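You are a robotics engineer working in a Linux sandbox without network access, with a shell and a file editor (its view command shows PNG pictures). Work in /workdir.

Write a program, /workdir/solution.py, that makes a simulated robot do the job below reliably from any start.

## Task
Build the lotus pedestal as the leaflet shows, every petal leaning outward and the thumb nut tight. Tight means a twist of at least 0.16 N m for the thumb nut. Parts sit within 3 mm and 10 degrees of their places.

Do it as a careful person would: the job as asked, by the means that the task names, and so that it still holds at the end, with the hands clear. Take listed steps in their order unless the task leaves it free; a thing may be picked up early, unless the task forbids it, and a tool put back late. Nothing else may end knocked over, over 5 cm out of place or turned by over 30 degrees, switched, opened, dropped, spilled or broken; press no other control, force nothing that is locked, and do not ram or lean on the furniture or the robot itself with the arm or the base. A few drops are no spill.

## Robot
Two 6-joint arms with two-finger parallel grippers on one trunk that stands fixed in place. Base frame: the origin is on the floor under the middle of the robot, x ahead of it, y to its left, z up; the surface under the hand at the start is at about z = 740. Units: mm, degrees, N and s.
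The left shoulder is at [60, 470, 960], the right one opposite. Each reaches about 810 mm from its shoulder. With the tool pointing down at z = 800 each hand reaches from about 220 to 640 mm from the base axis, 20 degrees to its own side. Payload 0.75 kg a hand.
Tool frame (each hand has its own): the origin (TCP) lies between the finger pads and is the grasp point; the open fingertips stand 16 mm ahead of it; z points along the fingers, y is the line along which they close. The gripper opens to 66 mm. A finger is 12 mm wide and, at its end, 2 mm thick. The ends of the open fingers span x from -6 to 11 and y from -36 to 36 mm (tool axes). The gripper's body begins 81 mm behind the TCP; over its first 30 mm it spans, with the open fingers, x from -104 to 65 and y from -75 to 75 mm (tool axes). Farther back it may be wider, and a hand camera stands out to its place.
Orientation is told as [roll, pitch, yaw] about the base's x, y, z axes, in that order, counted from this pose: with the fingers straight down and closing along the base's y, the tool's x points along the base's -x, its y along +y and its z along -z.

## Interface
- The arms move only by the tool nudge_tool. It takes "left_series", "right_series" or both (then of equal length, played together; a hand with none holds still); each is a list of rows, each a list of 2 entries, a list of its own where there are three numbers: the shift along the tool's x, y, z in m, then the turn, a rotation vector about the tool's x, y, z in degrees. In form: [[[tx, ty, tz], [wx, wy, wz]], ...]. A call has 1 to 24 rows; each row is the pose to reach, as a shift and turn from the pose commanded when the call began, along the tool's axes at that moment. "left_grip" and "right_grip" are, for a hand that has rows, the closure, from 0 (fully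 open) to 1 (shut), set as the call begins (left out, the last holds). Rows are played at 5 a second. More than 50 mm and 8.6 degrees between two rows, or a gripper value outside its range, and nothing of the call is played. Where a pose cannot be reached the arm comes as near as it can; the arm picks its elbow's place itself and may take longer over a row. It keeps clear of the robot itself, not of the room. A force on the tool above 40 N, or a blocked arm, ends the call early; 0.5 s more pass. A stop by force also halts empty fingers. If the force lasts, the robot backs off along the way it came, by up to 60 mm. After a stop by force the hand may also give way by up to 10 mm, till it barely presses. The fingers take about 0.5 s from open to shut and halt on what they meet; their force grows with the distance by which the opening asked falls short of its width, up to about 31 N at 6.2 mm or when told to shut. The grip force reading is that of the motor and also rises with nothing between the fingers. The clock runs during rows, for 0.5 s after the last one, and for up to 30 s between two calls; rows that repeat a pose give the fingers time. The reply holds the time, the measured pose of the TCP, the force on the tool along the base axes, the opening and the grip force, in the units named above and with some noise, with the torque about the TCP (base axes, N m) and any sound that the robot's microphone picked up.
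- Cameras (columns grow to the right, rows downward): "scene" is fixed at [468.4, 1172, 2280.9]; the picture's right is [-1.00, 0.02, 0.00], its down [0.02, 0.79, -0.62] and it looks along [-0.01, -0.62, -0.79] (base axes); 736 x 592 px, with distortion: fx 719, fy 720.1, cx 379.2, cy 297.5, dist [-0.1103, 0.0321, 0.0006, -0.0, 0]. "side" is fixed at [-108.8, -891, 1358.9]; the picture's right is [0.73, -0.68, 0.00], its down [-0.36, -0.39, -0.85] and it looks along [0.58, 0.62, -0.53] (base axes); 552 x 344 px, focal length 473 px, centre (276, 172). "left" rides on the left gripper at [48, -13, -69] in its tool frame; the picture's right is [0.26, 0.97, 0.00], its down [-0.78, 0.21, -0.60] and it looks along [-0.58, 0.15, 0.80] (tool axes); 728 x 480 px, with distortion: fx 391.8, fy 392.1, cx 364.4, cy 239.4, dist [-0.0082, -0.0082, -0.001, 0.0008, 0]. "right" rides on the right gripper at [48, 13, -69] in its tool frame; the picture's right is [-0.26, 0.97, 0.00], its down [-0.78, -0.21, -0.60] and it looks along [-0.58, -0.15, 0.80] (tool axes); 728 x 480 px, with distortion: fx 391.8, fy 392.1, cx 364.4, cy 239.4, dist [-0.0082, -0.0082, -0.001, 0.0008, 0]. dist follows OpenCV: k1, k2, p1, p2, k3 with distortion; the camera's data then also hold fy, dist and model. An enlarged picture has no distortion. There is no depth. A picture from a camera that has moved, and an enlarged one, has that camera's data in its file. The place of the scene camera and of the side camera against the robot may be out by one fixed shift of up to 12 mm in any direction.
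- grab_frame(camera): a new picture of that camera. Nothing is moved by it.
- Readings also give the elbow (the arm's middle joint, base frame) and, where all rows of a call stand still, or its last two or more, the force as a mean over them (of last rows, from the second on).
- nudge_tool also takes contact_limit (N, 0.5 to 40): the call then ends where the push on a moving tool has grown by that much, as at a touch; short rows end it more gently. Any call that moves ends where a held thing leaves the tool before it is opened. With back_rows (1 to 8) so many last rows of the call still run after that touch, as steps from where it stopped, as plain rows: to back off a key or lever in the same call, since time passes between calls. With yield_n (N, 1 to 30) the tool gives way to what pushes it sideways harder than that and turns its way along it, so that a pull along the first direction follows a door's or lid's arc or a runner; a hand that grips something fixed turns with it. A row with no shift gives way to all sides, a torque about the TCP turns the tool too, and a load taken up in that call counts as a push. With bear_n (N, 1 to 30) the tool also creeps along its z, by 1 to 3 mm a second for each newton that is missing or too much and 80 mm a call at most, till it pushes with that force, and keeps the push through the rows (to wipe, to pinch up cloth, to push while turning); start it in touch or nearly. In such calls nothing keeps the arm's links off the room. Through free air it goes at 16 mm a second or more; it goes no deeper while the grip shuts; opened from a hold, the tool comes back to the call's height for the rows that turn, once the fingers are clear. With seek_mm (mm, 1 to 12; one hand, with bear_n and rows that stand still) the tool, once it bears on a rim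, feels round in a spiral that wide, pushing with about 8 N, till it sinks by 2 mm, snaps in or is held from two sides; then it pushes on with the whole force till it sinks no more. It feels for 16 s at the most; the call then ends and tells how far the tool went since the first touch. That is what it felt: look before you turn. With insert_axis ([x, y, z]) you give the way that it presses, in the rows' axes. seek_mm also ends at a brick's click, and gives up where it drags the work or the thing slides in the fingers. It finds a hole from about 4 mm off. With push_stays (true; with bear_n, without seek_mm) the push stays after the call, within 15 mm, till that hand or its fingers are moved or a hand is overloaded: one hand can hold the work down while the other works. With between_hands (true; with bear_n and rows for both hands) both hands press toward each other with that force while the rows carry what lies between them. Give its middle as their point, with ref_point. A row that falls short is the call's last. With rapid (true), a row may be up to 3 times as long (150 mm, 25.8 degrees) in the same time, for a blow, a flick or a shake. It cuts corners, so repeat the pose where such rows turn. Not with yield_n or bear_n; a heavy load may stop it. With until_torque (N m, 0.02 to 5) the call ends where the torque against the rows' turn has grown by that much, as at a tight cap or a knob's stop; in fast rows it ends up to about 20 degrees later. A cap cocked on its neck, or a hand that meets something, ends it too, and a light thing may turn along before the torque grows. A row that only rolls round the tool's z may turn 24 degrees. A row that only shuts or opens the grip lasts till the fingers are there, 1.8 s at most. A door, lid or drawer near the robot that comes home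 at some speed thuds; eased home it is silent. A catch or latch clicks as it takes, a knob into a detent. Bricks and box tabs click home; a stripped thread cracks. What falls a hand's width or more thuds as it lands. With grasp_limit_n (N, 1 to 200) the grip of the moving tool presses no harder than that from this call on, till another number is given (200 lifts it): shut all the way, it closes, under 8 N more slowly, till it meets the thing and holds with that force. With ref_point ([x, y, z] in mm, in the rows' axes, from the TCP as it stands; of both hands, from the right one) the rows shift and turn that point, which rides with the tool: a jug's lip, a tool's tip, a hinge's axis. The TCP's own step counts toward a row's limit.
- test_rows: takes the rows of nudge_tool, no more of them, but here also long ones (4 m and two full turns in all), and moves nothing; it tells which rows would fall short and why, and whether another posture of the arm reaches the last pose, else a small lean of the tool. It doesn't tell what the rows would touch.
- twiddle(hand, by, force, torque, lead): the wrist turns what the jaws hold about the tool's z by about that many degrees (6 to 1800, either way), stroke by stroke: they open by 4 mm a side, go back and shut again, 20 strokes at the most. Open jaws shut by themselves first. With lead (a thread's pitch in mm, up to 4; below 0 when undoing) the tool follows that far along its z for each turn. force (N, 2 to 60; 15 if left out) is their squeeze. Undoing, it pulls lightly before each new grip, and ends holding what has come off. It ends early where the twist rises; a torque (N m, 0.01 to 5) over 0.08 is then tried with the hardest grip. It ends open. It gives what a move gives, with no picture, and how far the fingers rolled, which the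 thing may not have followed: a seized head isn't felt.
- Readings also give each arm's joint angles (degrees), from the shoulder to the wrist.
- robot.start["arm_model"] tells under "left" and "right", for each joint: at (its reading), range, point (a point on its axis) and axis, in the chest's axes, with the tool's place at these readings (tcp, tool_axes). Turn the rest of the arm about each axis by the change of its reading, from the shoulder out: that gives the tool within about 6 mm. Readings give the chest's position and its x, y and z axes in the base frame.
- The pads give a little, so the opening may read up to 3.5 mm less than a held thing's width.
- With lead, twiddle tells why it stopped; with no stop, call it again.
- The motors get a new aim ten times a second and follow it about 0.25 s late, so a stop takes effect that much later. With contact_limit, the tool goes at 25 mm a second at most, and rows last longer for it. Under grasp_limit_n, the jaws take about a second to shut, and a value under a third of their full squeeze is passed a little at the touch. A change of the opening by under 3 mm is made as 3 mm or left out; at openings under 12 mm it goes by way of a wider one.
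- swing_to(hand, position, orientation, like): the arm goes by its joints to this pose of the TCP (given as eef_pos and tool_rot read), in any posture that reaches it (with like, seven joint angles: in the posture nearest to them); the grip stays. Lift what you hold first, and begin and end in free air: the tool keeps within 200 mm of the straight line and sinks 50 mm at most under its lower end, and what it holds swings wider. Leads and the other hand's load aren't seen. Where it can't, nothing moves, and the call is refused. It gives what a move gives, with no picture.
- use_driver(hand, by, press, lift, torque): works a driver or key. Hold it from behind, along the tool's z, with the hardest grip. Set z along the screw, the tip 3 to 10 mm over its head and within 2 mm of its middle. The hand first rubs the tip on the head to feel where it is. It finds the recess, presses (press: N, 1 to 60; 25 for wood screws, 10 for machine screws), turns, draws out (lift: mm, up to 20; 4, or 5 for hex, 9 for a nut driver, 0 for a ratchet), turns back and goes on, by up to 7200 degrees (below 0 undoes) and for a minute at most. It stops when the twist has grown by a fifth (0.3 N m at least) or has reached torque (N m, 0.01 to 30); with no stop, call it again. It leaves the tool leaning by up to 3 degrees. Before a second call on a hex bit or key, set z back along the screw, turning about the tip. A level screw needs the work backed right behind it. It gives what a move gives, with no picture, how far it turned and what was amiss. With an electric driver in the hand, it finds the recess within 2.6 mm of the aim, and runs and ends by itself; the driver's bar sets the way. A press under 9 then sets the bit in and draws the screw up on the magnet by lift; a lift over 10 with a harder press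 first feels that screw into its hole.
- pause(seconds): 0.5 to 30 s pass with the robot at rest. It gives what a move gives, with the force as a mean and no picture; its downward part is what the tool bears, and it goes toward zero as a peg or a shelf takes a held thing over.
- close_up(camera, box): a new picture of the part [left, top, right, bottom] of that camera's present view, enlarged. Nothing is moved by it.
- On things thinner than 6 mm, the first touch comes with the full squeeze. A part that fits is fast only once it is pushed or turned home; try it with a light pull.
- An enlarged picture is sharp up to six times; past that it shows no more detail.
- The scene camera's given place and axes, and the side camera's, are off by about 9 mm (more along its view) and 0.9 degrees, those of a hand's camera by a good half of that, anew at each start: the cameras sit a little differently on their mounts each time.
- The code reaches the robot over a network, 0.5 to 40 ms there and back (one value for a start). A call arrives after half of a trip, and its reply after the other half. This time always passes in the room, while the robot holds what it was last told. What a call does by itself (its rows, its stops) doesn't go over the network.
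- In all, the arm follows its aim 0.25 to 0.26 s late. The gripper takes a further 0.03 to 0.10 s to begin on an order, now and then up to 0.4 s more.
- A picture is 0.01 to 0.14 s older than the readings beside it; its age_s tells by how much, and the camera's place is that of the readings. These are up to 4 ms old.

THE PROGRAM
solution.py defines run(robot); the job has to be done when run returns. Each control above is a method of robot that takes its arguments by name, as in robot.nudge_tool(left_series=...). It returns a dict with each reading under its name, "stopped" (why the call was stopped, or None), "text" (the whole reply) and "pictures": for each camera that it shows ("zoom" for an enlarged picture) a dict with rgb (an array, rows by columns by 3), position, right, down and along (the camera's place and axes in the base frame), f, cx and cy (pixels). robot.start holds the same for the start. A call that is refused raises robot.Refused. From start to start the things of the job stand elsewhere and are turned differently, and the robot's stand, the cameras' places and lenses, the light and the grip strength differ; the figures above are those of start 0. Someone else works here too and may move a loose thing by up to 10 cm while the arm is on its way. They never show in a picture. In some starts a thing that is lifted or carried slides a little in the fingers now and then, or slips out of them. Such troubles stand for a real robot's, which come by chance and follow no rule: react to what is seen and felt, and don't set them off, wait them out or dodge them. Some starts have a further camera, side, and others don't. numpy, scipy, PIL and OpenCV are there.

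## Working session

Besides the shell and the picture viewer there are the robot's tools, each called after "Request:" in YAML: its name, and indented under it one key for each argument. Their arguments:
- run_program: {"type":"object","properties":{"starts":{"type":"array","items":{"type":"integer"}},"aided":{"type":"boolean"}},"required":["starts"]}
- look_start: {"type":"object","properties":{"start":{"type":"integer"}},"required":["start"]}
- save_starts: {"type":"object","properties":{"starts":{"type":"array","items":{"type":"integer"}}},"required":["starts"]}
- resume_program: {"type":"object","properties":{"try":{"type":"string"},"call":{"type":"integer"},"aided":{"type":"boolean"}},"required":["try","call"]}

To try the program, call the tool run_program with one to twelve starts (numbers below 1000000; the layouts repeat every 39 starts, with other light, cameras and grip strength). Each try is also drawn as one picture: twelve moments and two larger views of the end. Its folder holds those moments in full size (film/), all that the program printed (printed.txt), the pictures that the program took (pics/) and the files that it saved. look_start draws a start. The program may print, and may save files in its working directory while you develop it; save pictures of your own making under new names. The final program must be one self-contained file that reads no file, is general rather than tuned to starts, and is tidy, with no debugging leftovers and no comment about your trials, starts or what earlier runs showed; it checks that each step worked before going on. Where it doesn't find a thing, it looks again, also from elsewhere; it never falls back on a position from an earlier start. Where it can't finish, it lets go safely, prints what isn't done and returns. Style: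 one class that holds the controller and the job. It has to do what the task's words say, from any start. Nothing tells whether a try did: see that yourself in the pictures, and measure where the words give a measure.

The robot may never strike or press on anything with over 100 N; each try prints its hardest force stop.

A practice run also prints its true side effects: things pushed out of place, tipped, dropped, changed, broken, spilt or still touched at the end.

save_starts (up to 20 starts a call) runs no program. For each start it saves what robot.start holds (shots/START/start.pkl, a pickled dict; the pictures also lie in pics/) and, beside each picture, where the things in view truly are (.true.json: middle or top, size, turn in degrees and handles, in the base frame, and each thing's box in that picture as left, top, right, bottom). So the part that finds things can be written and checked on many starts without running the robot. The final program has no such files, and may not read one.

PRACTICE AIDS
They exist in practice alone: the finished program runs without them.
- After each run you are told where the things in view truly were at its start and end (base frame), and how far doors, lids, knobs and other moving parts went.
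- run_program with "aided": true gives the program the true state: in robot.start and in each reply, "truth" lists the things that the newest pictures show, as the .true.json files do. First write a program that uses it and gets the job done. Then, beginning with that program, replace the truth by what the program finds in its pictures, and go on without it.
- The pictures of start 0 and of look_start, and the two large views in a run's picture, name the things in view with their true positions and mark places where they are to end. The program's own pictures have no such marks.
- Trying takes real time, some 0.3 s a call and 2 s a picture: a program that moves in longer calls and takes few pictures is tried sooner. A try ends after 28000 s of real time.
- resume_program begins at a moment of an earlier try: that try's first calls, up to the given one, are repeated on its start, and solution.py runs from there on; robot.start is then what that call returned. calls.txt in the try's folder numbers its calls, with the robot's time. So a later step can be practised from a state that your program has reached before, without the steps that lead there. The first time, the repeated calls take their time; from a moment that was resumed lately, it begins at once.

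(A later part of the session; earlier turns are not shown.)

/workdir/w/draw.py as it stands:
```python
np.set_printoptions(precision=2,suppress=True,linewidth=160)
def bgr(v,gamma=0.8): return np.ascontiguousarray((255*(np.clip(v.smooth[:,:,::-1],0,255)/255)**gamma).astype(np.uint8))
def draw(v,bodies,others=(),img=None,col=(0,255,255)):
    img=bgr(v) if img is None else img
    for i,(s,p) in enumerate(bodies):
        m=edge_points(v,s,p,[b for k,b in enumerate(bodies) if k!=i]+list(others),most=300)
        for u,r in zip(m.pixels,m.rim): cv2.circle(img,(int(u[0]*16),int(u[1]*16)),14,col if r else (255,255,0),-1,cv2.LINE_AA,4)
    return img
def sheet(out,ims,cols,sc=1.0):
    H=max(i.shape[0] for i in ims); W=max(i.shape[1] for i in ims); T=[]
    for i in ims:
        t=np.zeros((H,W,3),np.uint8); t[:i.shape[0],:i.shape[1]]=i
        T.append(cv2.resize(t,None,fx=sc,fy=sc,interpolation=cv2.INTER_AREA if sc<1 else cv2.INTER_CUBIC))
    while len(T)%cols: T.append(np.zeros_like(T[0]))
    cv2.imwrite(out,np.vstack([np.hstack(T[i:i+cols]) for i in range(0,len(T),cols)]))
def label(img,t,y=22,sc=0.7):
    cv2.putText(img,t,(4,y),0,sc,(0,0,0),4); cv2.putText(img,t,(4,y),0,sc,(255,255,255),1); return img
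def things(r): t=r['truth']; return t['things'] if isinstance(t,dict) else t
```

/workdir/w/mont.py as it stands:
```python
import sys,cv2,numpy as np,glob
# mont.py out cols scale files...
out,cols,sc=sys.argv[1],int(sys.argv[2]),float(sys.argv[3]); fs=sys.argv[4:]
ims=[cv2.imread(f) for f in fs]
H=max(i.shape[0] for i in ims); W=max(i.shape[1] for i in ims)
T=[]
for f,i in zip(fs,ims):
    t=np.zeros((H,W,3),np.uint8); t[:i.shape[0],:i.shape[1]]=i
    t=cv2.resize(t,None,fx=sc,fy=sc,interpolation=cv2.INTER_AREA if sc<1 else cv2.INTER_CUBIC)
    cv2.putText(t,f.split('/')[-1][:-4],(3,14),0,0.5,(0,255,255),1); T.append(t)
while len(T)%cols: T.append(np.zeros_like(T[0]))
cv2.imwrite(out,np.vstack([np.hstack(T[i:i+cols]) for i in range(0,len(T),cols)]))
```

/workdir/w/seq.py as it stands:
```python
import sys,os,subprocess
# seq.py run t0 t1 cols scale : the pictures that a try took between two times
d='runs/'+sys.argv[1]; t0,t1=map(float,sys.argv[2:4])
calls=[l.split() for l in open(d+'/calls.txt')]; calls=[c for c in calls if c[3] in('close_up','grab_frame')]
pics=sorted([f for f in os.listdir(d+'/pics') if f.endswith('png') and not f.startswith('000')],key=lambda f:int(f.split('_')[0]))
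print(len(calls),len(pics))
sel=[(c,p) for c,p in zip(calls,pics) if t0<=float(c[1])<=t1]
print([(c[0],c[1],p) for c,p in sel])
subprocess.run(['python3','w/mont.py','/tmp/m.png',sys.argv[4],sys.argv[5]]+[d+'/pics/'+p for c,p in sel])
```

View /tmp/m1.png

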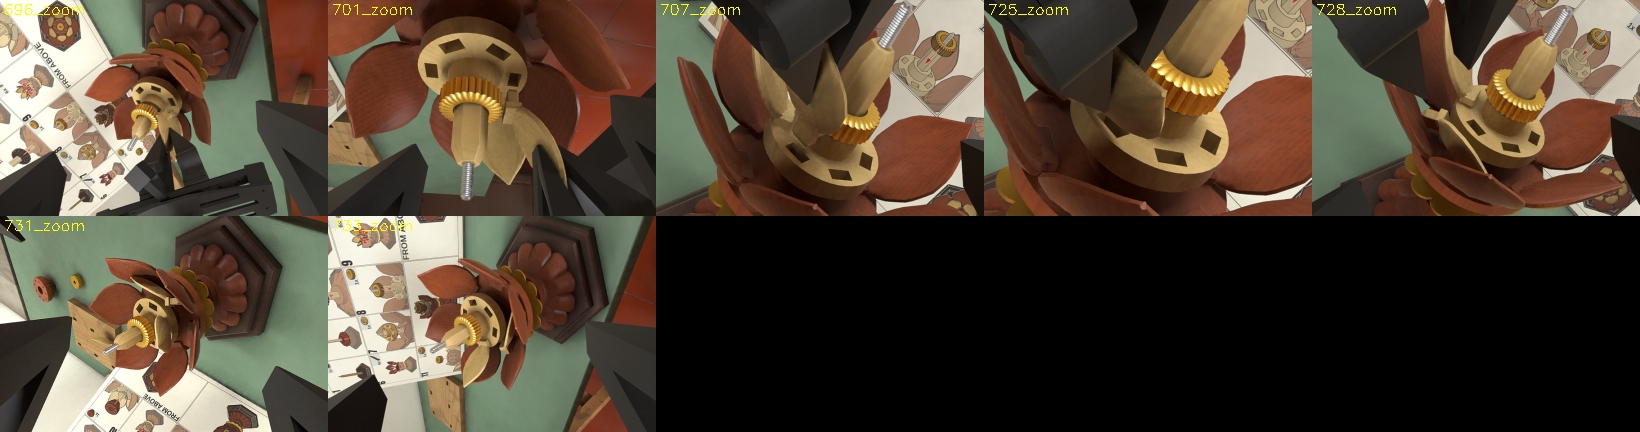

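View /tmp/m2.png

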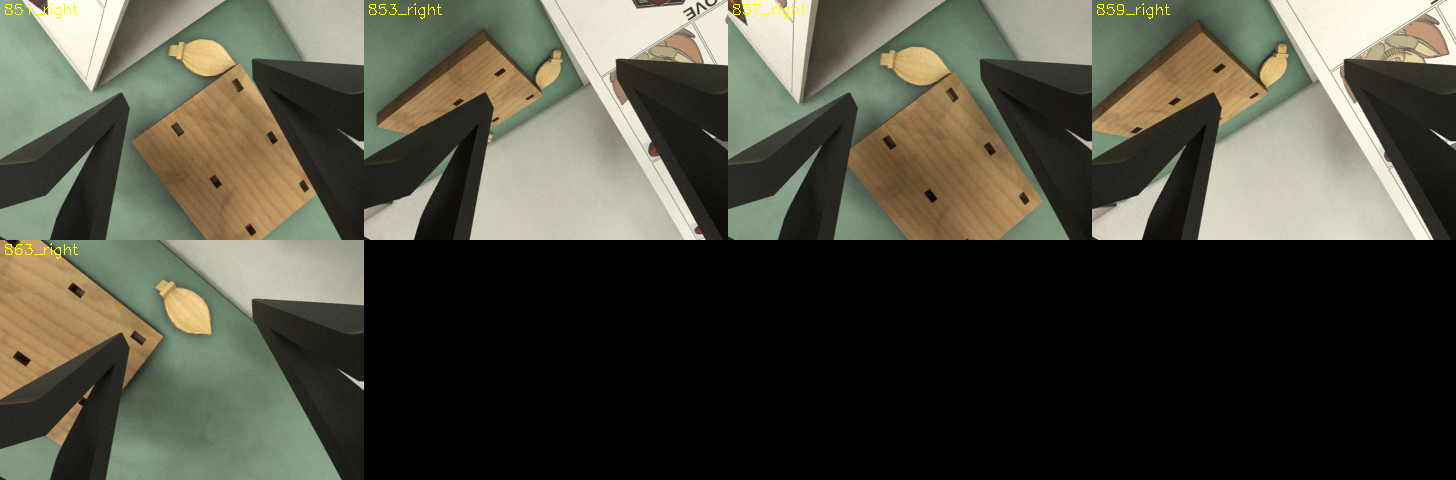

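```bash
cd /workdir && python3 w/seq.py 037_start55 915 1021 3 0.8 | cut -c1-1500; awk '$2>=935 && $2<=1021{printf "%s:%s:%s ", $1,$2,substr($4,1,1)}' runs/037_start55/calls.txt
```

```text
444 444
[('581', '918.7', '632_zoom.png'), ('589', '926.4', '640_zoom.png'), ('592', '933.0', '643_zoom.png'), ('596', '941.4', '647_zoom.png'), ('598', '946.6', '650_zoom.png'), ('644', '982.8', '696_zoom.png'), ('649', '988.5', '701_zoom.png'), ('654', '1000.9', '707_zoom.png'), ('672', '1018.1', '725_zoom.png'), ('675', '1020.4', '728_zoom.png')]
593:937.0:n 594:938.0:n 595:941.4:n 596:941.4:c 597:946.6:n 598:946.6:c 599:948.6:n 600:949.3:n 601:950.0:n 602:950.8:n 603:951.5:n 604:952.2:n 605:952.9:n 606:953.6:n 607:954.3:n 608:955.0:n 609:955.7:n 610:956.4:n 611:957.2:n 612:957.9:n 613:958.6:n 614:959.3:n 615:960.0:n 616:960.7:n 617:961.5:n 618:962.2:n 619:962.9:n 620:963.6:n 621:964.3:n 622:965.0:n 623:965.8:n 624:966.5:n 625:967.2:n 626:967.9:n 627:968.6:n 628:969.3:n 629:970.0:n 630:970.8:n 631:971.5:n 632:972.2:n 633:972.9:n 634:973.6:n 635:974.3:n 636:975.2:n 637:976.0:n 638:976.7:n 639:977.4:n 640:978.7:n 641:979.7:p 642:980.5:s 643:982.8:n 644:982.8:c 645:983.6:s 646:984.5:n 647:985.5:n 648:988.5:n 649:988.5:c 650:994.3:n 651:995.2:s 652:1000.2:n 653:1000.9:n 654:1000.9:c 655:1002.6:n 656:1003.4:n 657:1004.1:n 658:1005.4:n 659:1006.5:n 660:1007.2:n 661:1007.9:n 662:1009.2:n 663:1010.4:n 664:1011.1:n 665:1011.8:n 666:1013.1:n 667:1014.2:n 668:1014.9:n 669:1015.6:n 670:1017.0:n 671:1018.1:n 672:1018.1:c 673:1018.9:n 674:1020.4:n 675:1020.4:c 
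```

View /tmp/m.png

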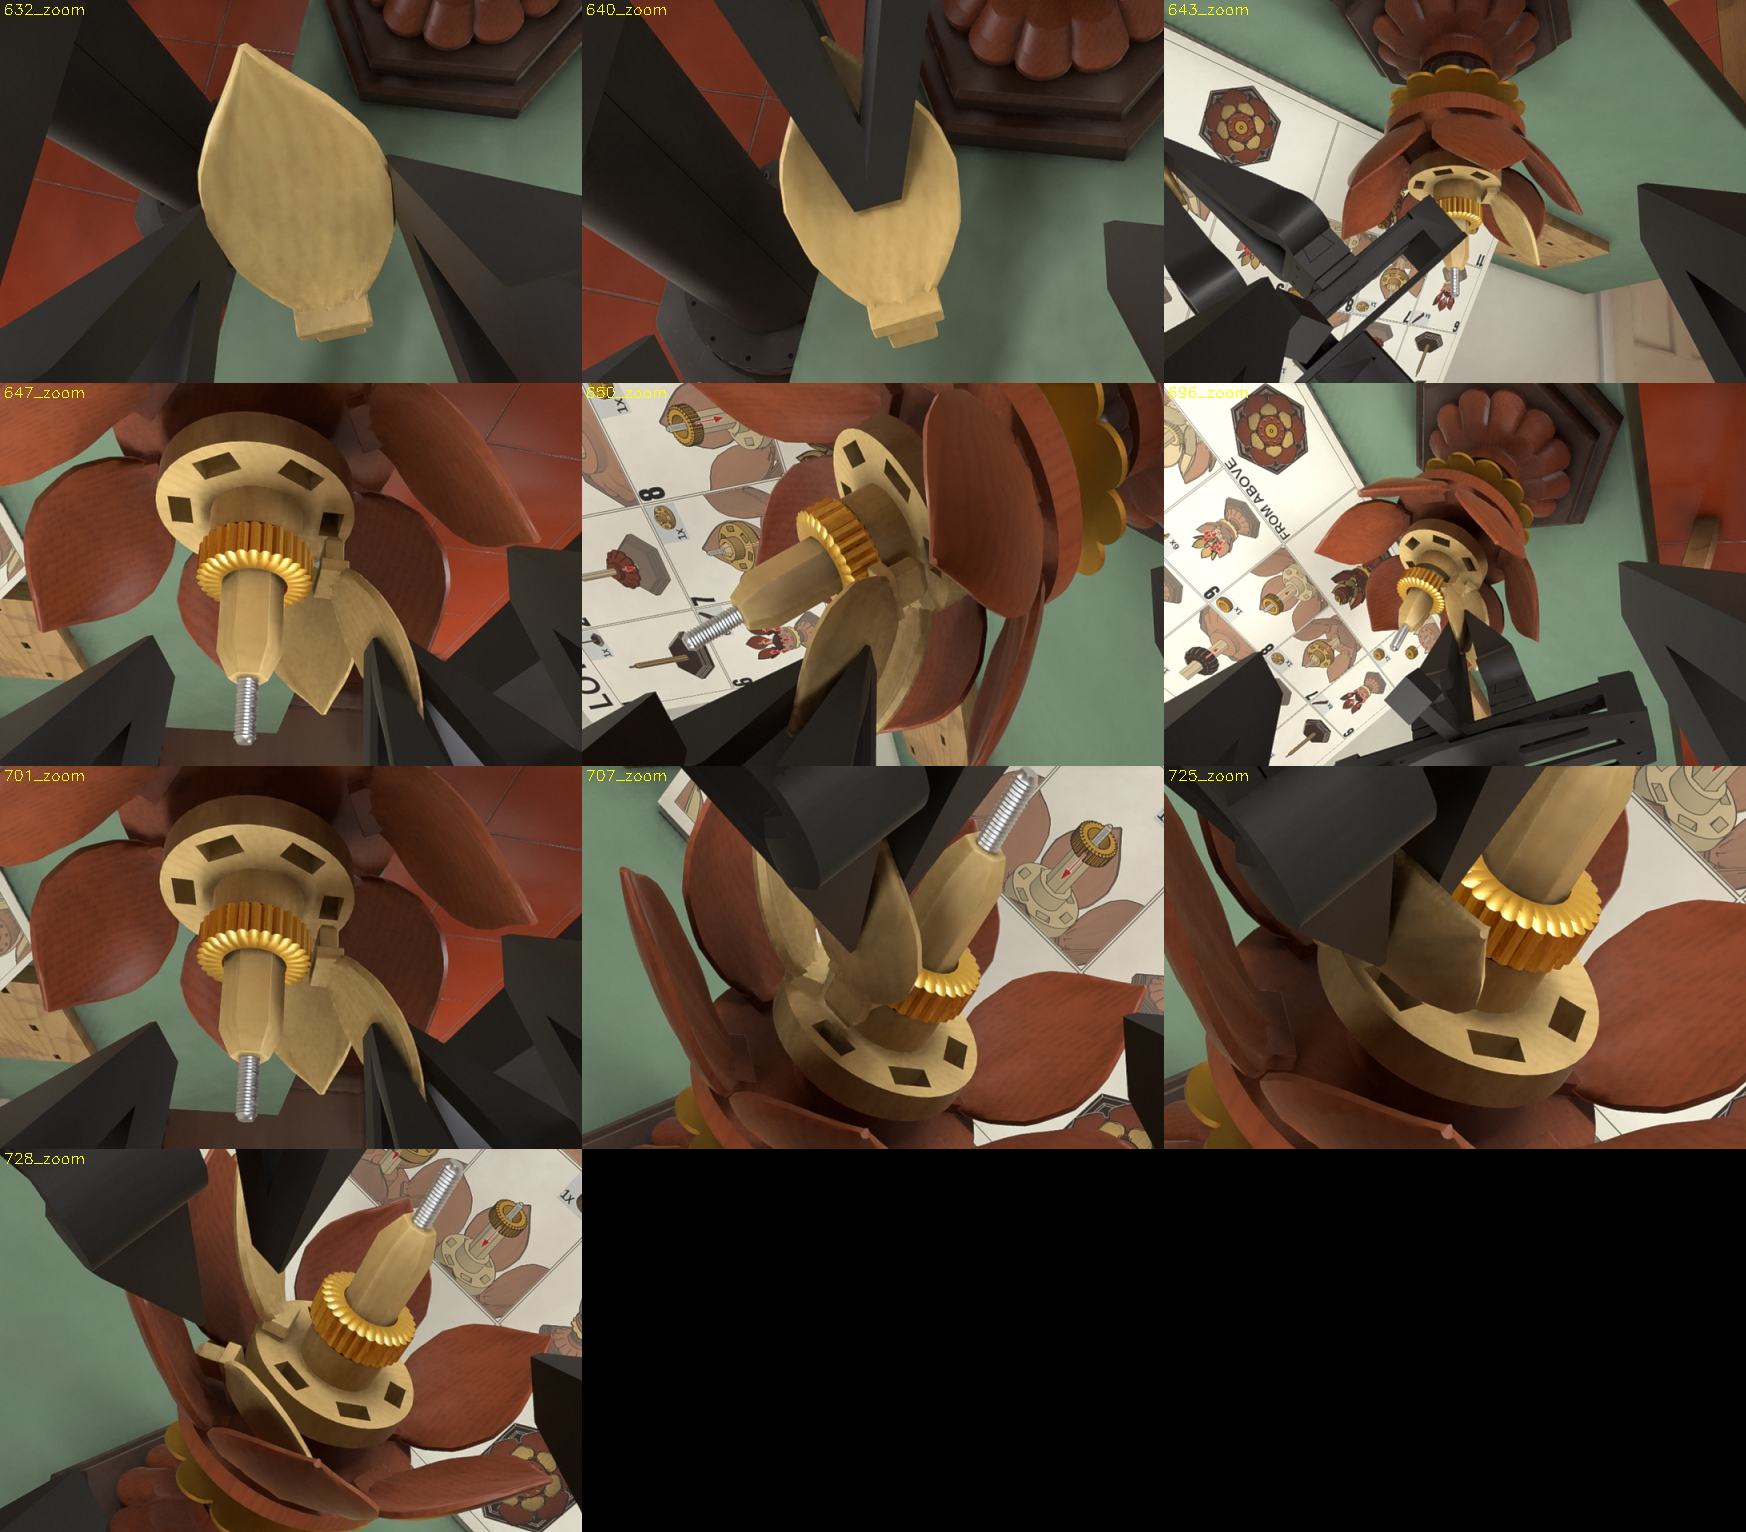

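```bash
cd /workdir && ls -d runs/*/views.pkl | sed 's/runs.//;s/.views.pkl//' | tr '\n' ' '; echo; cat w/lib.py; cat w/dev.py | head -40; grep -h -B1 "stands_on_ring" runs/03[2-5]_*/log.txt runs/029_*/log.txt | grep -A1 petal_in | grep -o "sup=[0-9.]* share=[0-9.]*\|stands_on_ring.*" | paste - - | sort | head -40
```

```text
010_start3 010_start36 010_start5 011_start0 011_start1 011_start2 011_start4 011_start6 011_start7 011_start8 011_start9 012_start0 012_start1 012_start2 012_start3 013_start0 013_start1 013_start2 013_start3 015_start0 016_start0 016_start1 016_start2 016_start3 017_start0 018_start0 018_start1 018_start4 018_start5 019_start4 020_start4 021_start4 022_start4 023_start4 024_start0 024_start11 024_start12 024_start15 024_start2 024_start3 024_start5 024_start6 024_start7 024_start9 025_start12 025_start15 025_start16 025_start17 025_start18 025_start19 025_start2 025_start6 025_start7 025_start9 026_start12 026_start17 026_start21 026_start26 026_start3 026_start33 026_start7 027_start0 027_start12 027_start14 027_start15 027_start16 027_start2 027_start21 027_start26 027_start3 027_start33 027_start7 027_start9 028_start1 028_start10 028_start13 028_start18 028_start19 028_start20 028_start22 028_start23 028_start24 028_start25 028_start7 028_start8 029_start10 029_start17 029_start19 029_start20 029_start23 029_start25 029_start27 029_start28 029_start29 029_start30 029_start7 029_start8 030_start19 031_start19 032_start19 033_start19 034_start0 034_start14 034_start16 034_start17 034_start23 034_start31 034_start32 034_start34 034_start5 034_start6 035_start14 035_start23 035_start31 035_start32 035_start34 035_start35 035_start36 035_start37 035_start38 035_start5 035_start6 035_start7 
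import pickle, json, numpy as np, cv2
def load(s): return pickle.load(open(f'/workdir/shots/{s}/start.pkl','rb'))
def truth(s):
    out={}
    for c in ['scene','left','right','side']:
        try: t=json.load(open(f'/workdir/shots/{s}/pics/000_{c}.true.json'))
        except: continue
        for th in t['things']:
            out[(th['name'],tuple(th['centre']))]=th
    return list(out.values())
def save(p,rgb): cv2.imwrite(p,np.ascontiguousarray(rgb[:,:,::-1]))
import sys,json,pickle,glob,time,os
for f in sorted(glob.glob('/workdir/src/[a-z]_*.py')): pass
exec(compile(''.join(open(f).read() for f in sorted(glob.glob('/workdir/src/[a-z]_*.py'))),'/workdir/w/all.py','exec'))
open('/workdir/w/all.py','w').write(''.join(open(f).read() for f in sorted(glob.glob('/workdir/src/[a-z]_*.py'))))
exec(open('/workdir/w/draw.py').read())
def loadview(path):
    j=json.load(open(path[:-4]+'.json')); j['rgb']=cv2.imread(path)[:,:,::-1].copy()
    v=make_view(j); v.path=path
    return v
def runpics(d):
    L=pickle.load(open(d+'/log.pkl','rb')); ps=[p for p in sorted(glob.glob(d+'/pics/*.png'),key=lambda p:int(os.path.basename(p).split('_')[0])) if '/000_' not in p]
    out=[]; st={}; ps=ps[len(ps)-sum('left_eef_pos' not in r for r in L):]
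    for r in L:
        if 'left_eef_pos' in r: st=r
        else: out.append((r,ps[len(out)],st))
    return out
def fitdims(make,par,sig,items,tint=None,rounds=(10,6,4,4,3),slack=(8,8,8,3,3,5),extra=None):
    """joint fit of shape parameters and poses; items=[view,pose,others]"""
    par=np.array(par,float); p0=par.copy(); sig=np.array(sig,float); n=len(par)
    E=[it[1].copy() for it in items]
    for reach in rounds:
        D=[]; cache={}
        for it in items:
            v,pose,oth=it[:3]; key=tuple(it[3:])
            if key not in cache:
                S=make(par,*key); cache[key]=S,[(make(par+np.eye(n)[k]*0.01,*key).points-S.points)/0.01 for k in range(n)]
            S,dV=cache[key]
            m=edge_points(v,S,pose,oth,most=600); e,t=m.edges,m.part
            if len(t)<3: D.append((np.zeros((1,4)),np.zeros((1,4)),np.zeros((1,6)),np.zeros((1,n)))); continue
            off,w=edges_across(v,m,reach,tint); J=pixel_rates(v,m,pose[:3,3])
            Jp=np.array([(((d[e[:,0]]*(1-t)+d[e[:,1]]*t)@pose[:3,:3].T)*J[:,:3]).sum(1) for d in dV]).T
            D.append((off,w,J,Jp))
        x=np.zeros(n+6*len(items))
        for sg in np.geomspace(reach/2,max(reach/6,0.7),7):
            H=np.zeros((len(x),len(x))); g=np.zeros(len(x)); sup=[]
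            H[:n,:n]=np.diag(1/sig**2); g[:n]=-(par+x[:n]-p0)/sig**2
            if extra is not None:
                r0=extra(par+x[:n]); A=np.array([(extra(par+x[:n]+np.eye(n)[k]*0.01)-r0)/0.01 for k in range(n)]).T
                H[:n,:n]+=A.T@A; g[:n]-=A.T@r0
            for i,(off,w,J,Jp) in enumerate(D):
sup=0.24 share=0.47	stands_on_ring left -> False
sup=0.27 share=0.61	stands_on_ring left -> False
sup=0.29 share=0.48	stands_on_ring left -> False
sup=0.31 share=0.52	stands_on_ring right -> False
sup=0.31 share=0.57	stands_on_ring right -> False
sup=0.32 share=0.44	stands_on_ring right -> False
sup=0.34 share=0.44	stands_on_ring left -> False
sup=0.34 share=0.58	stands_on_ring right -> False
sup=0.34 share=0.67	stands_on_ring left -> False
sup=0.35 share=0.45	stands_on_ring left -> False
sup=0.36 share=0.45	stands_on_ring left -> False
sup=0.36 share=0.59	stands_on_ring left -> False
sup=0.37 share=0.59	stands_on_ring left -> False
sup=0.38 share=0.59	stands_on_ring right -> False
sup=0.44 share=0.44	stands_on_ring left -> False
sup=0.44 share=0.55	stands_on_ring right -> False
sup=0.46 share=0.57	stands_on_ring right -> False
sup=0.46 share=0.58	stands_on_ring left -> False
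sup=0.46 share=0.58	stands_on_ring right -> False
sup=0.47 share=0.36	stands_on_ring left -> False
sup=0.47 share=0.47	stands_on_ring left -> False
sup=0.48 share=0.45	stands_on_ring left -> False
sup=0.48 share=0.47	stands_on_ring left -> False
sup=0.49 share=0.51	stands_on_ring left -> False
sup=0.49 share=0.54	stands_on_ring right -> False
sup=0.50 share=0.29	stands_on_ring right -> False
sup=0.50 share=0.37	stands_on_ring left -> False
sup=0.50 share=0.45	stands_on_ring right -> False
sup=0.50 share=0.46	stands_on_ring right -> False
sup=0.50 share=0.55	stands_on_ring right -> False
sup=0.52 share=0.43	stands_on_ring right -> False
sup=0.52 share=0.47	stands_on_ring left -> False
sup=0.52 share=0.50	stands_on_ring left -> False
sup=0.52 share=0.65	stands_on_ring left -> False
sup=0.53 share=0.40	stands_on_ring left -> False
sup=0.53 share=0.42	stands_on_ring left -> False
sup=0.53 share=0.44	stands_on_ring right -> False
sup=0.53 share=0.45	stands_on_ring left -> False
sup=0.54 share=0.39	stands_on_ring right -> False
sup=0.54 share=0.40	stands_on_ring right -> False
```

```bash
cd /workdir && sed -n 1,215p src/d_vision.py
```

```text
# ---------------------------------------------------------------- pictures

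def make_view(picture):
    """A picture without distortion, with the camera pose that the robot reports for it."""
    rgb, f = np.ascontiguousarray(picture["rgb"]), picture["f"]
    if "dist" in picture:
        lens = np.array([[f, 0, picture["cx"]], [0, picture["fy"], picture["cy"]], [0, 0, 1]])
        plain = lens.copy()
        plain[1, 1] = f
        rgb = cv2.undistort(rgb, lens, np.array(picture["dist"], float), None, plain)
    pose = frame(picture["position"], picture["along"], picture["right"])
    return Record(smooth=cv2.GaussianBlur(rgb.astype(np.float32), (0, 0), 1.0), f=f, pose=pose, reported=pose,
                  middle=np.array([picture["cx"], picture["cy"]]), size=np.array(rgb.shape[1::-1]),
                  covers=[], slopes=None, error=1.2)


def project(view, points):
    local = carry(inverse(view.pose), points)
    return view.middle + view.f * local[..., :2] / np.maximum(local[..., 2:], 1.0)


def on_level(view, pixels, height):
    """Where the rays through these pixels meet a level plane."""
    pixels = np.asarray(pixels, float)
    rays = np.concatenate([(pixels - view.middle) / view.f, np.ones_like(pixels[..., :1])], -1)
    rays = rays @ view.pose[:3, :3].T
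    eye = view.pose[:3, 3]
    return eye + rays * (height - eye[2]) / np.minimum(rays[..., 2:], -1e-3)


def inside(view, pixels, margin=2):
    return ((pixels > margin) & (pixels < view.size - 1 - margin)).all(-1)


def hidden(view, points, bodies):
    """Which points lie behind any of the (shape, pose) bodies."""
    eye = view.pose[:3, 3]
    rays = (points - eye).astype(np.float32)
    limit = 1 + 0.35 / np.linalg.norm(rays, axis=1)[:, None]
    covered = np.zeros(len(points), bool)
    pixels = project(view, points)
    for shape, pose in bodies:
        corners = carry(pose, shape.points)
        drawn = project(view, corners)
        near = ~covered & ((pixels >= drawn.min(0)) & (pixels <= drawn.max(0))).all(1)
        if not near.any():
            continue
        faces = shape.faces[shape.normals @ carry(inverse(pose), eye) > shape.levels]
        a, b, c = (corners - eye)[faces.T].transpose(0, 2, 1)
        duals = cross(b, c), cross(c, a), cross(a, b)
        volume = np.minimum((duals[0] * a).sum(0), -1e-9)
        u, v, w = (rays[near] @ (dual / volume).astype(np.float32) for dual in duals)
        covered[near] = ((np.minimum(np.minimum(u, v), w) >= 0) & (u + v + w > limit[near])).any(1)
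    return covered


def edge_points(view, shape, pose, others=(), most=260):
    """Points on the shape's visible edges, with their pixels and outward normals there."""
    edges, rim = shown_edges(shape, carry(inverse(pose), view.pose[:3, 3]))
    corners = carry(pose, shape.points)
    keep = ((corners - view.pose[:3, 3]) @ view.pose[:3, 2] > 8)[edges].all(1)
    edges, rim = edges[keep], rim[keep]
    drawn = project(view, corners)
    run = drawn[edges[:, 1]] - drawn[edges[:, 0]]
    length = np.maximum(np.linalg.norm(run, axis=1), 1e-6)
    counted = np.minimum(length, view.size[0])
    whole = counted.sum() + 1e-6
    counted *= ((drawn[edges].max(1) > 0) & (drawn[edges].min(1) < view.size)).all(1)
    total = np.cumsum(counted)
    spacing = max(3.0, counted.sum() / (2 * most))
    marks = np.arange(1.0, counted.sum(), spacing)
    index = np.searchsorted(total, marks)
    part = (1 - (total[index] - marks) / counted[index])[:, None]
    points = corners[edges[index, 0]] * (1 - part) + corners[edges[index, 1]] * part
    pixels = project(view, points)
    keep = inside(view, pixels)
    keep[keep] = ~hidden(view, points[keep], [*view.covers, *others, (shape, pose)])
    index = index[keep]
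    normals = np.c_[-run[index, 1], run[index, 0]] / length[index, None]
    return Record(points=points[keep], pixels=pixels[keep], normals=normals, rim=rim[index],
                  length=len(index) * spacing, share=len(index) * spacing / whole)


def edges_across(view, marks, reach, tint=None):
    """Offsets and weights of the likeliest edges that cross each mark's normal.

    With a tint, a rim counts less where what lies inside it has another colour.
    """
    steps = np.arange(-reach, reach + 1)
    line = marks.pixels[:, None] + marks.normals[:, None] * np.arange(-reach - 4, reach + 5)[None, :, None]
    along = (marks.normals[:, ::-1] * [1, -1])[:, None]
    colours = sum(cv2.remap(view.smooth, (line + along * k).astype(np.float32), None, cv2.INTER_LINEAR,
                            borderMode=cv2.BORDER_REPLICATE) for k in (-2, 0, 2)) / 3
    slope = colours[:, 2:] - colours[:, :-2]
    hue = slope - colours[:, 1:-1] * (slope.sum(2) / (colours[:, 1:-1].sum(2) + 30))[..., None]
    size = np.sqrt((slope ** 2).sum(2) + 4 * (hue ** 2).sum(2))
    left, here, right = size[:, 2:-4], size[:, 3:-3], size[:, 4:-2]
    contrast = here / (colours[:, 4:-4].mean(2) + 25)
    weight = np.where((here >= left) & (here > right), np.clip((contrast - 0.04) / 0.2, 0, 1), 0)
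    weight = weight * np.sqrt(here / (cv2.dilate(here, np.ones((1, 9), np.uint8)) + 1e-6))
    if tint is not None:
        inner, outer = tint(colours[:, 1:-7]), tint(colours[:, 7:-1])
        weight = np.where(marks.rim[:, None], weight * (0.1 + 0.9 * inner) * (1 - 0.3 * outer), weight)
    offset = steps + (right - left) / np.maximum(4 * here - 2 * (left + right), 1e-6)
    best = np.argsort(-weight * np.exp(-(steps / reach) ** 2), axis=1)[:, :4]
    return np.take_along_axis(offset, best, 1), np.take_along_axis(weight, best, 1)


def pixel_rates(view, marks, origin):
    """Pixels along the marks' normals for each mm and degree of a step about origin."""
    local = carry(inverse(view.pose), marks.points)
    pull = np.c_[marks.normals, -(marks.normals * local[:, :2]).sum(1) / local[:, 2]] * view.f / local[:, 2:]
    pull = pull @ view.pose[:3, :3].T
    return np.c_[pull, np.radians(cross((marks.points - origin).T, pull.T).T)]


def oriented_edges(view):
    """For eight directions: how near each place is to an edge that faces that way (half size)."""
    logs = np.log(cv2.resize(view.smooth, None, fx=0.5, fy=0.5, interpolation=cv2.INTER_AREA) + 25)
    layers = np.dstack([logs.mean(2), 2 * (logs[..., 0] - logs[..., 1]), logs[..., 1] - logs[..., 2]])
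    dx, dy = (cv2.Sobel(layers, cv2.CV_32F, *order, scale=0.25) for order in ((1, 0), (0, 1)))
    sizes = [np.sqrt(((dx * np.float32(np.cos(a)) + dy * np.float32(np.sin(a))) ** 2).sum(2))
             for a in np.arange(8) * np.pi / 8]
    maps = []
    for k in range(8):
        clear = np.clip((sizes[k] - 1.5 * sizes[(k + 4) % 8] - 0.03) / 0.2, 0, 1)
        wide = cv2.GaussianBlur(cv2.dilate(clear, np.ones((3, 3), np.uint8)), (0, 0), 1.2)
        maps.append(np.pad(wide - cv2.blur(wide, (21, 21)) / 2, 81))
    return maps


def slide(view, shape, pose, reach, others=(), level=False):
    """The pose, moved by up to reach mm to where its edges match best, and that match.

    It moves across the line of sight or, with level, at its own height.
    """
    marks = edge_points(view, shape, pose, others, most=110)
    if len(marks.points) < 12:
        return pose, 0.0
    if view.slopes is None:
        view.slopes = oriented_edges(view)
    middle = marks.points.mean(0)
    scale = view.f / carry(inverse(view.pose), middle)[2]
    r = int(np.clip(reach * scale / 2, 2, 80))
    kinds = np.round(np.arctan2(marks.normals[:, 1], marks.normals[:, 0]) * 8 / np.pi).astype(int) % 8
    score = np.zeros((2 * r + 1, 2 * r + 1), np.float32)
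    for (column, row), k in zip(((marks.pixels + 0.5) / 2).astype(int) + 81, kinds):
        score += view.slopes[k][row - r:row + r + 1, column - r:column + r + 1]
    row, column = np.unravel_index(score.argmax(), score.shape)
    pixels = np.array([column - r, row - r]) * 2
    way = view.pose[:3, :2] @ (pixels / scale)
    if level:
        way = on_level(view, project(view, middle) + pixels, middle[2]) - middle
    return shift(way) @ pose, float(score.max() / len(kinds))


def fit(view, shape, pose, slack, others=(), tint=None, reaches=(16, 8, 4), expected=None):
    """Draws the shape's edges onto the picture's: the pose, and the share of edges that bear it out.

    slack is how far the pose may be from the expected one: six standard deviations (mm and
    degrees along the base axes), or their covariance.
    """
    expected = pose if expected is None else expected
    slack = np.asarray(slack, float)
    prior = np.linalg.inv(np.diag(slack ** 2) if slack.ndim == 1 else slack)
    for reach in reaches:
        marks = edge_points(view, shape, pose, others, most=260 if reach < 6 else 150)
        count = len(marks.points)
        if count < 12:
            return Record(pose=pose, support=0.0, count=count, length=0.0, share=0.0, spread=np.linalg.inv(prior))
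        offsets, weights = edges_across(view, marks, reach, tint)
        rates = pixel_rates(view, marks, pose[:3, 3])
        drift, step = step_between(expected, pose), np.zeros(6)
        for sigma in np.geomspace(reach / 2, max(reach / 7, 0.7), 7):
            miss = offsets - (rates @ step)[:, None]
            belief = weights * np.exp(-0.5 * (miss / sigma) ** 2)
            belief /= belief.sum(1, keepdims=True) + 0.15
            trust = min(1.0, 100 / count) / max(sigma, 1.0) ** 2
            stiffness = trust * (rates.T * belief.sum(1)) @ rates + prior
            step += np.linalg.solve(stiffness, trust * rates.T @ (belief * miss).sum(1) - prior @ (drift + step))
        pose = moved(pose, step)
    miss = offsets - (rates @ step)[:, None]
    allowed = max(1.2, 0.3 * view.f / norm(marks.points.mean(0) - view.pose[:3, 3]))
    hits = (np.minimum(2 * weights, 1) * np.exp(-0.5 * (miss / allowed) ** 2)).max(1)
    return Record(pose=pose, support=float(hits.mean()), count=count, length=marks.length, share=marks.share,
                  spread=np.linalg.inv(stiffness))


# ---------------------------------------------------------------- telling things apart

ON_A_LEVEL = [8, 8, 1.2, 0.6, 0.6, 12]
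ANYHOW = [8, 8, 8, 14, 14, 14]
CELL = 4.0


def is_one_of(thing, things):
    return any(thing is other for other in things)


def middle_of(thing):
    return carry(thing.pose, thing.kind.solid.middle)


def corners_of(kind, pose):
    return carry(pose, kind.shape.points)


def rested(kind, pose, level):
    """The pose, lowered or raised until the part rests on that level."""
    return shift(Z * (level - corners_of(kind, pose)[:, 2].min())) @ pose


def lies_level(thing):
    """Whether a thing lies as on a bare top: a petal on its back, any other part upright."""
    axis = -(thing.pose @ thing.kind.blade)[:3, 0] if is_one_of(thing.kind, PETALS) else thing.pose[:3, 2]
```

```bash
cd /workdir && sed -n 215,329p src/d_vision.py; grep -n "def true_view" -A22 src/*.py | cut -d- -f3- | cut -c1-125; grep -n "def side_views" -A32 src/*.py | cut -d- -f3-; grep -n "def lower" -A22 src/*.py | cut -d- -f3-; grep -n "def face_hold" -A22 src/*.py | cut -d- -f3-; grep -n "^LOWEST\|^HIGHEST\|^STAND_OFF\|^TIP\|^TENON\|^HAND\|^PATIENCE\|^TIME_LIMIT\|^RACK_LEE" src/*.py
```

```text
    axis = -(thing.pose @ thing.kind.blade)[:3, 0] if is_one_of(thing.kind, PETALS) else thing.pose[:3, 2]
    return angle_between(axis, Z) < 3.5


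def stands(thing):
    """Whether a thing is a petal that stands in a rack."""
    return is_one_of(thing.kind, PETALS) and angle_between(thing.pose[:3, 2], Z) < 15 and thing.pose[2, 3] > TABLE + 12


def slack_of(thing):
    return [3, 3, 1.2, 0.5, 0.5, 4] if lies_level(thing) else [3, 3, 3, 5, 5, 5]


def usual_attitudes(kind):
    if is_one_of(kind, PETALS):
        return [frame([0, 0, 0], heading(yaw), -Z) @ inverse(kind.blade) for yaw in range(0, 360, 15)]
    return [turn(Z * yaw) for yaw in range(0, max(kind.period, 1), 10)]


def odd_attitudes(kind):
    """How a part may lean on others or lie after a fall."""
    if is_one_of(kind, PETALS):
        tilts = [heading(way) * tilt for tilt in (25, 50, 75) for way in range(0, 360, 60 if tilt < 40 else 45)]
        return [turn(tilt) @ usual for tilt in tilts + [X * 180] for usual in usual_attitudes(kind)[::2]]
    return [turn(X * 180) @ usual for usual in usual_attitudes(kind)] + [
        turn(heading(way) * tilt) for tilt in (25, 90, 155) for way in range(0, 360, 30)]


def doubt_of(view, shape, pose, share=1.0):
    """How far a view may misplace a shape: by a share of its camera's error, and more along the line of sight."""
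    sight = np.r_[pose[:3, 3] - view.pose[:3, 3], 0, 0, 0] / max(np.ptp(shape.points, axis=0).max() / 1.3, 50)
    return np.diag(np.repeat([view.error, 1.0], 3) * share) ** 2 + np.outer(sight, sight)


def fit_across(views, kind, pose, slack, others, leeway=5.0):
    """Fits a part in each view in turn, from up to leeway mm off, and then in all of them together."""
    def counts(found):
        return found.support > 0.45 and (found.share > 0.15 or found.length > 1000)

    expected, prior, single = pose, np.diag(np.power(slack, -2.0)), len(views) == 1
    for view in views:
        reach = int(np.clip(leeway * view.f / norm(pose[:3, 3] - view.pose[:3, 3]), 8, 40))
        found = fit(view, kind.shape, pose, slack, others, kind.tint, (reach, reach * 2 // 3, reach // 3 + 2, 4))
        if counts(found):
            pose, slack = found.pose, found.spread + doubt_of(view, kind.shape, pose)
    doubts = [doubt_of(view, kind.shape, pose, 0.15 if single else 1.0) for view in views]
    checks = [fit(view, kind.shape, pose, doubt, others, kind.tint, (4,) if single else (9, 4))
              for view, doubt in zip(views, doubts)]
    stiffness, pull = prior, prior @ step_between(pose, expected)
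    for check, weight in zip(checks, np.linalg.inv(doubts)):
        if counts(check):
            stiffness = stiffness + weight - weight @ check.spread @ weight
            pull = pull + weight @ step_between(pose, check.pose)
    pose = moved(pose, np.linalg.solve(stiffness, pull))
    sight, sunk = pose[:3, 3] - views[0].pose[:3, 3], TABLE - 2.5 - corners_of(kind, pose)[:, 2].min()
    shares = np.array([check.share for check in checks]) + 1e-6
    support = float(shares ** 2 @ [check.support for check in checks] / (shares ** 2).sum())
    return Record(kind=kind, pose=shift(sight * max(sunk, 0) / min(sight[2], -30)) @ pose, length=checks[0].length,
                  share=shares.max(), support=support)


def best_match(views, guesses, reach, others, possible=bool, tried=5):
    """The (kind, pose, slack) guess that explains most of the edges about it, fitted."""
    slid = [(*slide(views[0], kind.shape, pose, reach or kind.solid.radius * 0.7 + 6, others, level=True), kind, slack)
            for kind, pose, slack in guesses]
    slid.sort(key=lambda entry: -entry[1])
    chosen = [entry for index, entry in enumerate(slid)
              if sum(earlier[2] is entry[2] for earlier in slid[:index]) < tried and entry[1] > 0.45 * slid[0][1]]
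    fits = [fit_across(views, kind, pose, slack, others) for pose, _, kind, slack in chosen]
    return next(filter(possible, sorted(fits, key=merit, reverse=True)), None)


def merit(found):
    return (found.support - 0.5) * np.sqrt(found.length) if found else -np.inf


def identify(views, pixel, kinds, others, possible, level=TABLE, reach=None):
    """What shows at a pixel of the first view, or None."""
    def guesses(attitudes, slack, lift):
        for kind in kinds:
            for attitude in attitudes(kind):
                pose = rested(kind, attitude, level + lift)
                middle = carry(pose, kind.solid.middle)
                yield kind, shift(on_level(views[0], pixel, middle[2]) - middle) @ pose, slack

    found = best_match(views, guesses(usual_attitudes, ON_A_LEVEL, 0), reach, others, possible)
    if found and found.support > 0.5 and is_one_of(found.kind, PETALS):
        freed = fit_across(views, found.kind, found.pose, ANYHOW, others)
        found = freed if freed.support > found.support + 0.04 and possible(freed) else found
    if reach is None and not (found and found.support > 0.8):
        odd = best_match(views, guesses(odd_attitudes, ANYHOW, 2), reach, others, possible, tried=12)
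        found = odd if odd and merit(odd) > merit(found) * 1.2 else found
    return found if found and found.support > 0.6 and found.share > 0.25 else None


def footprint(size, yaw):
    """A rectangle of that size, turned by yaw, on a square of map cells."""
    steps = np.arange(-30, 31) * CELL
    local = np.dstack(np.meshgrid(steps, steps, indexing="ij")) @ about_z(yaw)[:2, :2]
    return np.clip((np.array(size) / 2 - np.abs(local)).min(2) / CELL + 0.5, 0, 1) * CELL ** 2


def outline_of_table(views):
    """The ranges of x and y that the green top covers, along its own sides, and its yaw."""
    cells = np.dstack([*np.meshgrid(np.arange(150, 900, 3.0), np.arange(-900, 900, 3.0)), np.full((600, 250), TABLE)])
    green = np.zeros(cells.shape[:2], np.uint8)
    for view in views:
        mask = cv2.morphologyEx((greenness(view.smooth) > 0.5).astype(np.uint8), cv2.MORPH_OPEN, np.ones((7, 7)))
        green |= cv2.remap(mask, project(view, cells).astype(np.float32), None, cv2.INTER_NEAREST)
    _, labels, sizes, _ = cv2.connectedComponentsWithStats(green)
    points = cells[(labels > 0) & (sizes[labels, 4] > 2000)]
    yaw = min(np.arange(-12, 12.1, 0.25), key=lambda angle: np.ptp(np.percentile(points @ heading(angle), [0.3, 99.7])))
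    return np.percentile(points @ about_z(yaw)[:, :2], [0.2, 99.8], axis=0).T, yaw


src/j_stack.py:56:    def true_view(self, view, things, others=()):
        """Corrects a view's camera so that it sees built things where they are known to be.

        Petals have play in their slots, so they count only where too little else shows.
        """
        rigid = [thing for thing in things if not is_one_of(thing.kind, PETALS)]
        for chosen, reach in ((rigid, 0), (things, 0), (rigid, 10)):
            whole = Record(shape=joined([(thing.kind.shape, thing.seat) for thing in chosen]), tint=None)
            middle = shift(carry(self.base.pose, whole.shape.points).mean(0) * [0, 0, 1] - Z * TABLE)
            whole.shape = joined([(whole.shape, inverse(middle))])
            pose, screens = self.base.pose @ middle, [*self.shapes(chosen), *others]
            guess = slide(view, whole.shape, pose, reach, screens)[0] if reach else pose
            found = fit_across([view], whole, guess, [3, 3, 2.5, 0.5, 0.5, 1.5], screens)
            if found.support > 0.5:
                view.pose, view.error = pose @ inverse(found.pose) @ view.pose, 0.35
                break
        return found.support

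    def threading(self, arm, kind, hold, width):
        """The best way to lower a part so held over the post, or None."""
        level, obstacles = LEVELS[kind.name], self.obstacles()
        seats = [upright(Z * level, yaw) for yaw in range(0, 360, 60 if kind.period == 60 else 12)]
        raised = self.base.pose @ shift(Z * (POST_TOP + 14 - level))
src/j_stack.py:24:    def side_views(self, arm, points, frame_points, earlier=()):
        """Close views of points, from well apart, as many as make two with the earlier ones."""
        target, views = points.mean(0), list(earlier)
        toward = self.azimuth_of(arm, target)
        for _ in range(2 - len(earlier)):
            taken = [(view.pose[:3, 3] - target) * [1, 1, 0] for view in views]
            wishes = [(abs(rise - 35) / 50 + distance / 120 + (not taken) * (abs(aside) < 30) * 0.4
                       + sum(max(60 - angle_between(eye, heading(toward + aside)), 0) / 12 for eye in taken),
                       toward + aside, rise, distance)
                      for aside in range(-75, 91, 15) for rise in (22, 35, 50) for distance in (170, 220)]
            views += filter(None, [self.look_at(arm, points, wishes, frame_points=frame_points)])
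        return views[len(earlier):]

    def base_frame(self):
        return carry(self.base.pose, np.vstack([circle(95, 0, 8), circle(60, POST_TOP + 30, 8)]))

    def locate_base(self, arm, view=None):
        """Brings the base's pose up to date from where the arm watches it, and seeks it if it was moved."""
        whole, others = self.assembly(), self.shapes(self.built())
        holder = self.other(arm)
        others += [(holder.load.kind.shape, self.tool(holder) @ holder.load.hold)] if holder.load else []
        view = view or self.look(arm, self.base_frame())
        found = fit_across([view], whole, self.base.pose, [5, 5, 1.5, 0.4, 0.4, 4], others)
        if found.support < 0.62:
            guesses = [(whole, self.base.pose @ turn(Z * yaw), ON_A_LEVEL) for yaw in range(-180, 180, 6)]
            wide = self.look(arm)
            sought = best_match([wide], guesses if self.built(*PETALS) else guesses[25:35], 130, [], tried=8)
            found = sought if sought and sought.support > found.support + 0.05 else found
            need(found.support > 0.5, "the base isn't to be seen")
        self.put_base(upright([*found.pose[:2, 3], TABLE], bearing(found.pose[:2, 0])))
        return view

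    def true_view(self, view, things, others=()):
src/j_stack.py:127:    def lower(self, arm, pose, pace, sway):
        """Lowers the tool to the pose, swaying where it is held up; tells how far above it stays."""
        self.glide(arm, shift(-Z * 1.5) @ pose, pace, free=False)
        for radius in sway:
            short = self.tool(arm)[2, 3] - pose[2, 3]
            if short < 2.0 or not arm.load:
                break
            press = shift(Z * max(short - 7, -3)) @ pose
            around = [moved(press, radius * np.r_[heading(angle), 0, 0, 1.2 * np.sin(np.radians(2 * angle + 40))])
                      for angle in range(0, 361, 45)] + [press]
            route = [joints for joints in (self.reach(arm, place) for place in around) if joints is not None]
            self.follow({arm.side: route or [self.joints(arm)]}, 2 * radius, False)
            if self.tool(arm)[2, 3] - pose[2, 3] < short - 2:
                self.glide(arm, shift(-Z * 2.5) @ pose, pace, free=False)
        return self.tool(arm)[2, 3] - pose[2, 3]

    def put_on_post(self, arm):
        """Lowers the held round part over the post, down to its seat."""
        load, watcher = arm.load, self.other(arm)
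        kind, level = load.kind, LEVELS[load.kind.name]
        self.locate_base(watcher, self.watch(watcher))
        way = self.threading(arm, kind, load.hold, load.width)
        if way is None:
src/c_parts.py:209:def face_hold(kind, swing, flip):
    """A petal held by its two faces from its tip's side, the tool swung aside in the blade's plane."""
    tool = turn(X * swing) @ frame([0, 0, 0], -Z, Y) @ turn(Z * flip)
    pinch = np.array([kind.keel - kind.thickness / 2, 0, -3])
    return inverse(kind.blade @ shift(pinch - tool[:3, :3] @ TIP) @ tool)


def hub_grasps(kind, tilt, flip):
    """The nut is held on the tool's own axis, about which it will be turned."""
    centring = shift(-X * TIP[0] * (kind is NUT and tilt == 0))
    return [Record(hold=centring @ hub_hold(kind.grip, azimuth, tilt, flip), width=kind.grip[0], spare=7, forces=(200,),
                   least=kind.grip[0] - 5.5, risk=0.0, style=(tilt, flip), cost=0.0, final=True)
            for azimuth in range(0, 360, 10)]


def upturned_grasps(kind):
    """For a round part that lies upside down."""
    width, _, aside = kind.band
    return [Record(hold=shift(Y * aside * sign) @ hub_hold(kind.band, azimuth, tilt, flip), width=width,
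                   spare=4 if aside else 7, forces=(200,), least=width - 12, risk=0.0, style=(tilt, flip),
                   cost=(180 - tilt) / 40, final=False)
            for tilt in (180, 160, 140)[:1 if aside else 3] for flip in (0, 180) for sign in (1, -1)[:2 if aside else 1]
            for azimuth in range(0, 360, 30)]
src/c_parts.py:172:TIP = np.array([3.9, 0.0, 16.0])
src/c_parts.py:173:STAND_OFF = 48.0
src/c_parts.py:174:PATIENCE, TIME_LIMIT = 20, 3600.0
src/c_parts.py:175:RACK_LEEWAY = 35.0
src/e_arm.py:5:LOWEST = np.array([-100, -60, 19, -170, 10, -171.0])
src/e_arm.py:6:HIGHEST = np.array([130, 69.4, 150, 170, 121, 171.0])
```

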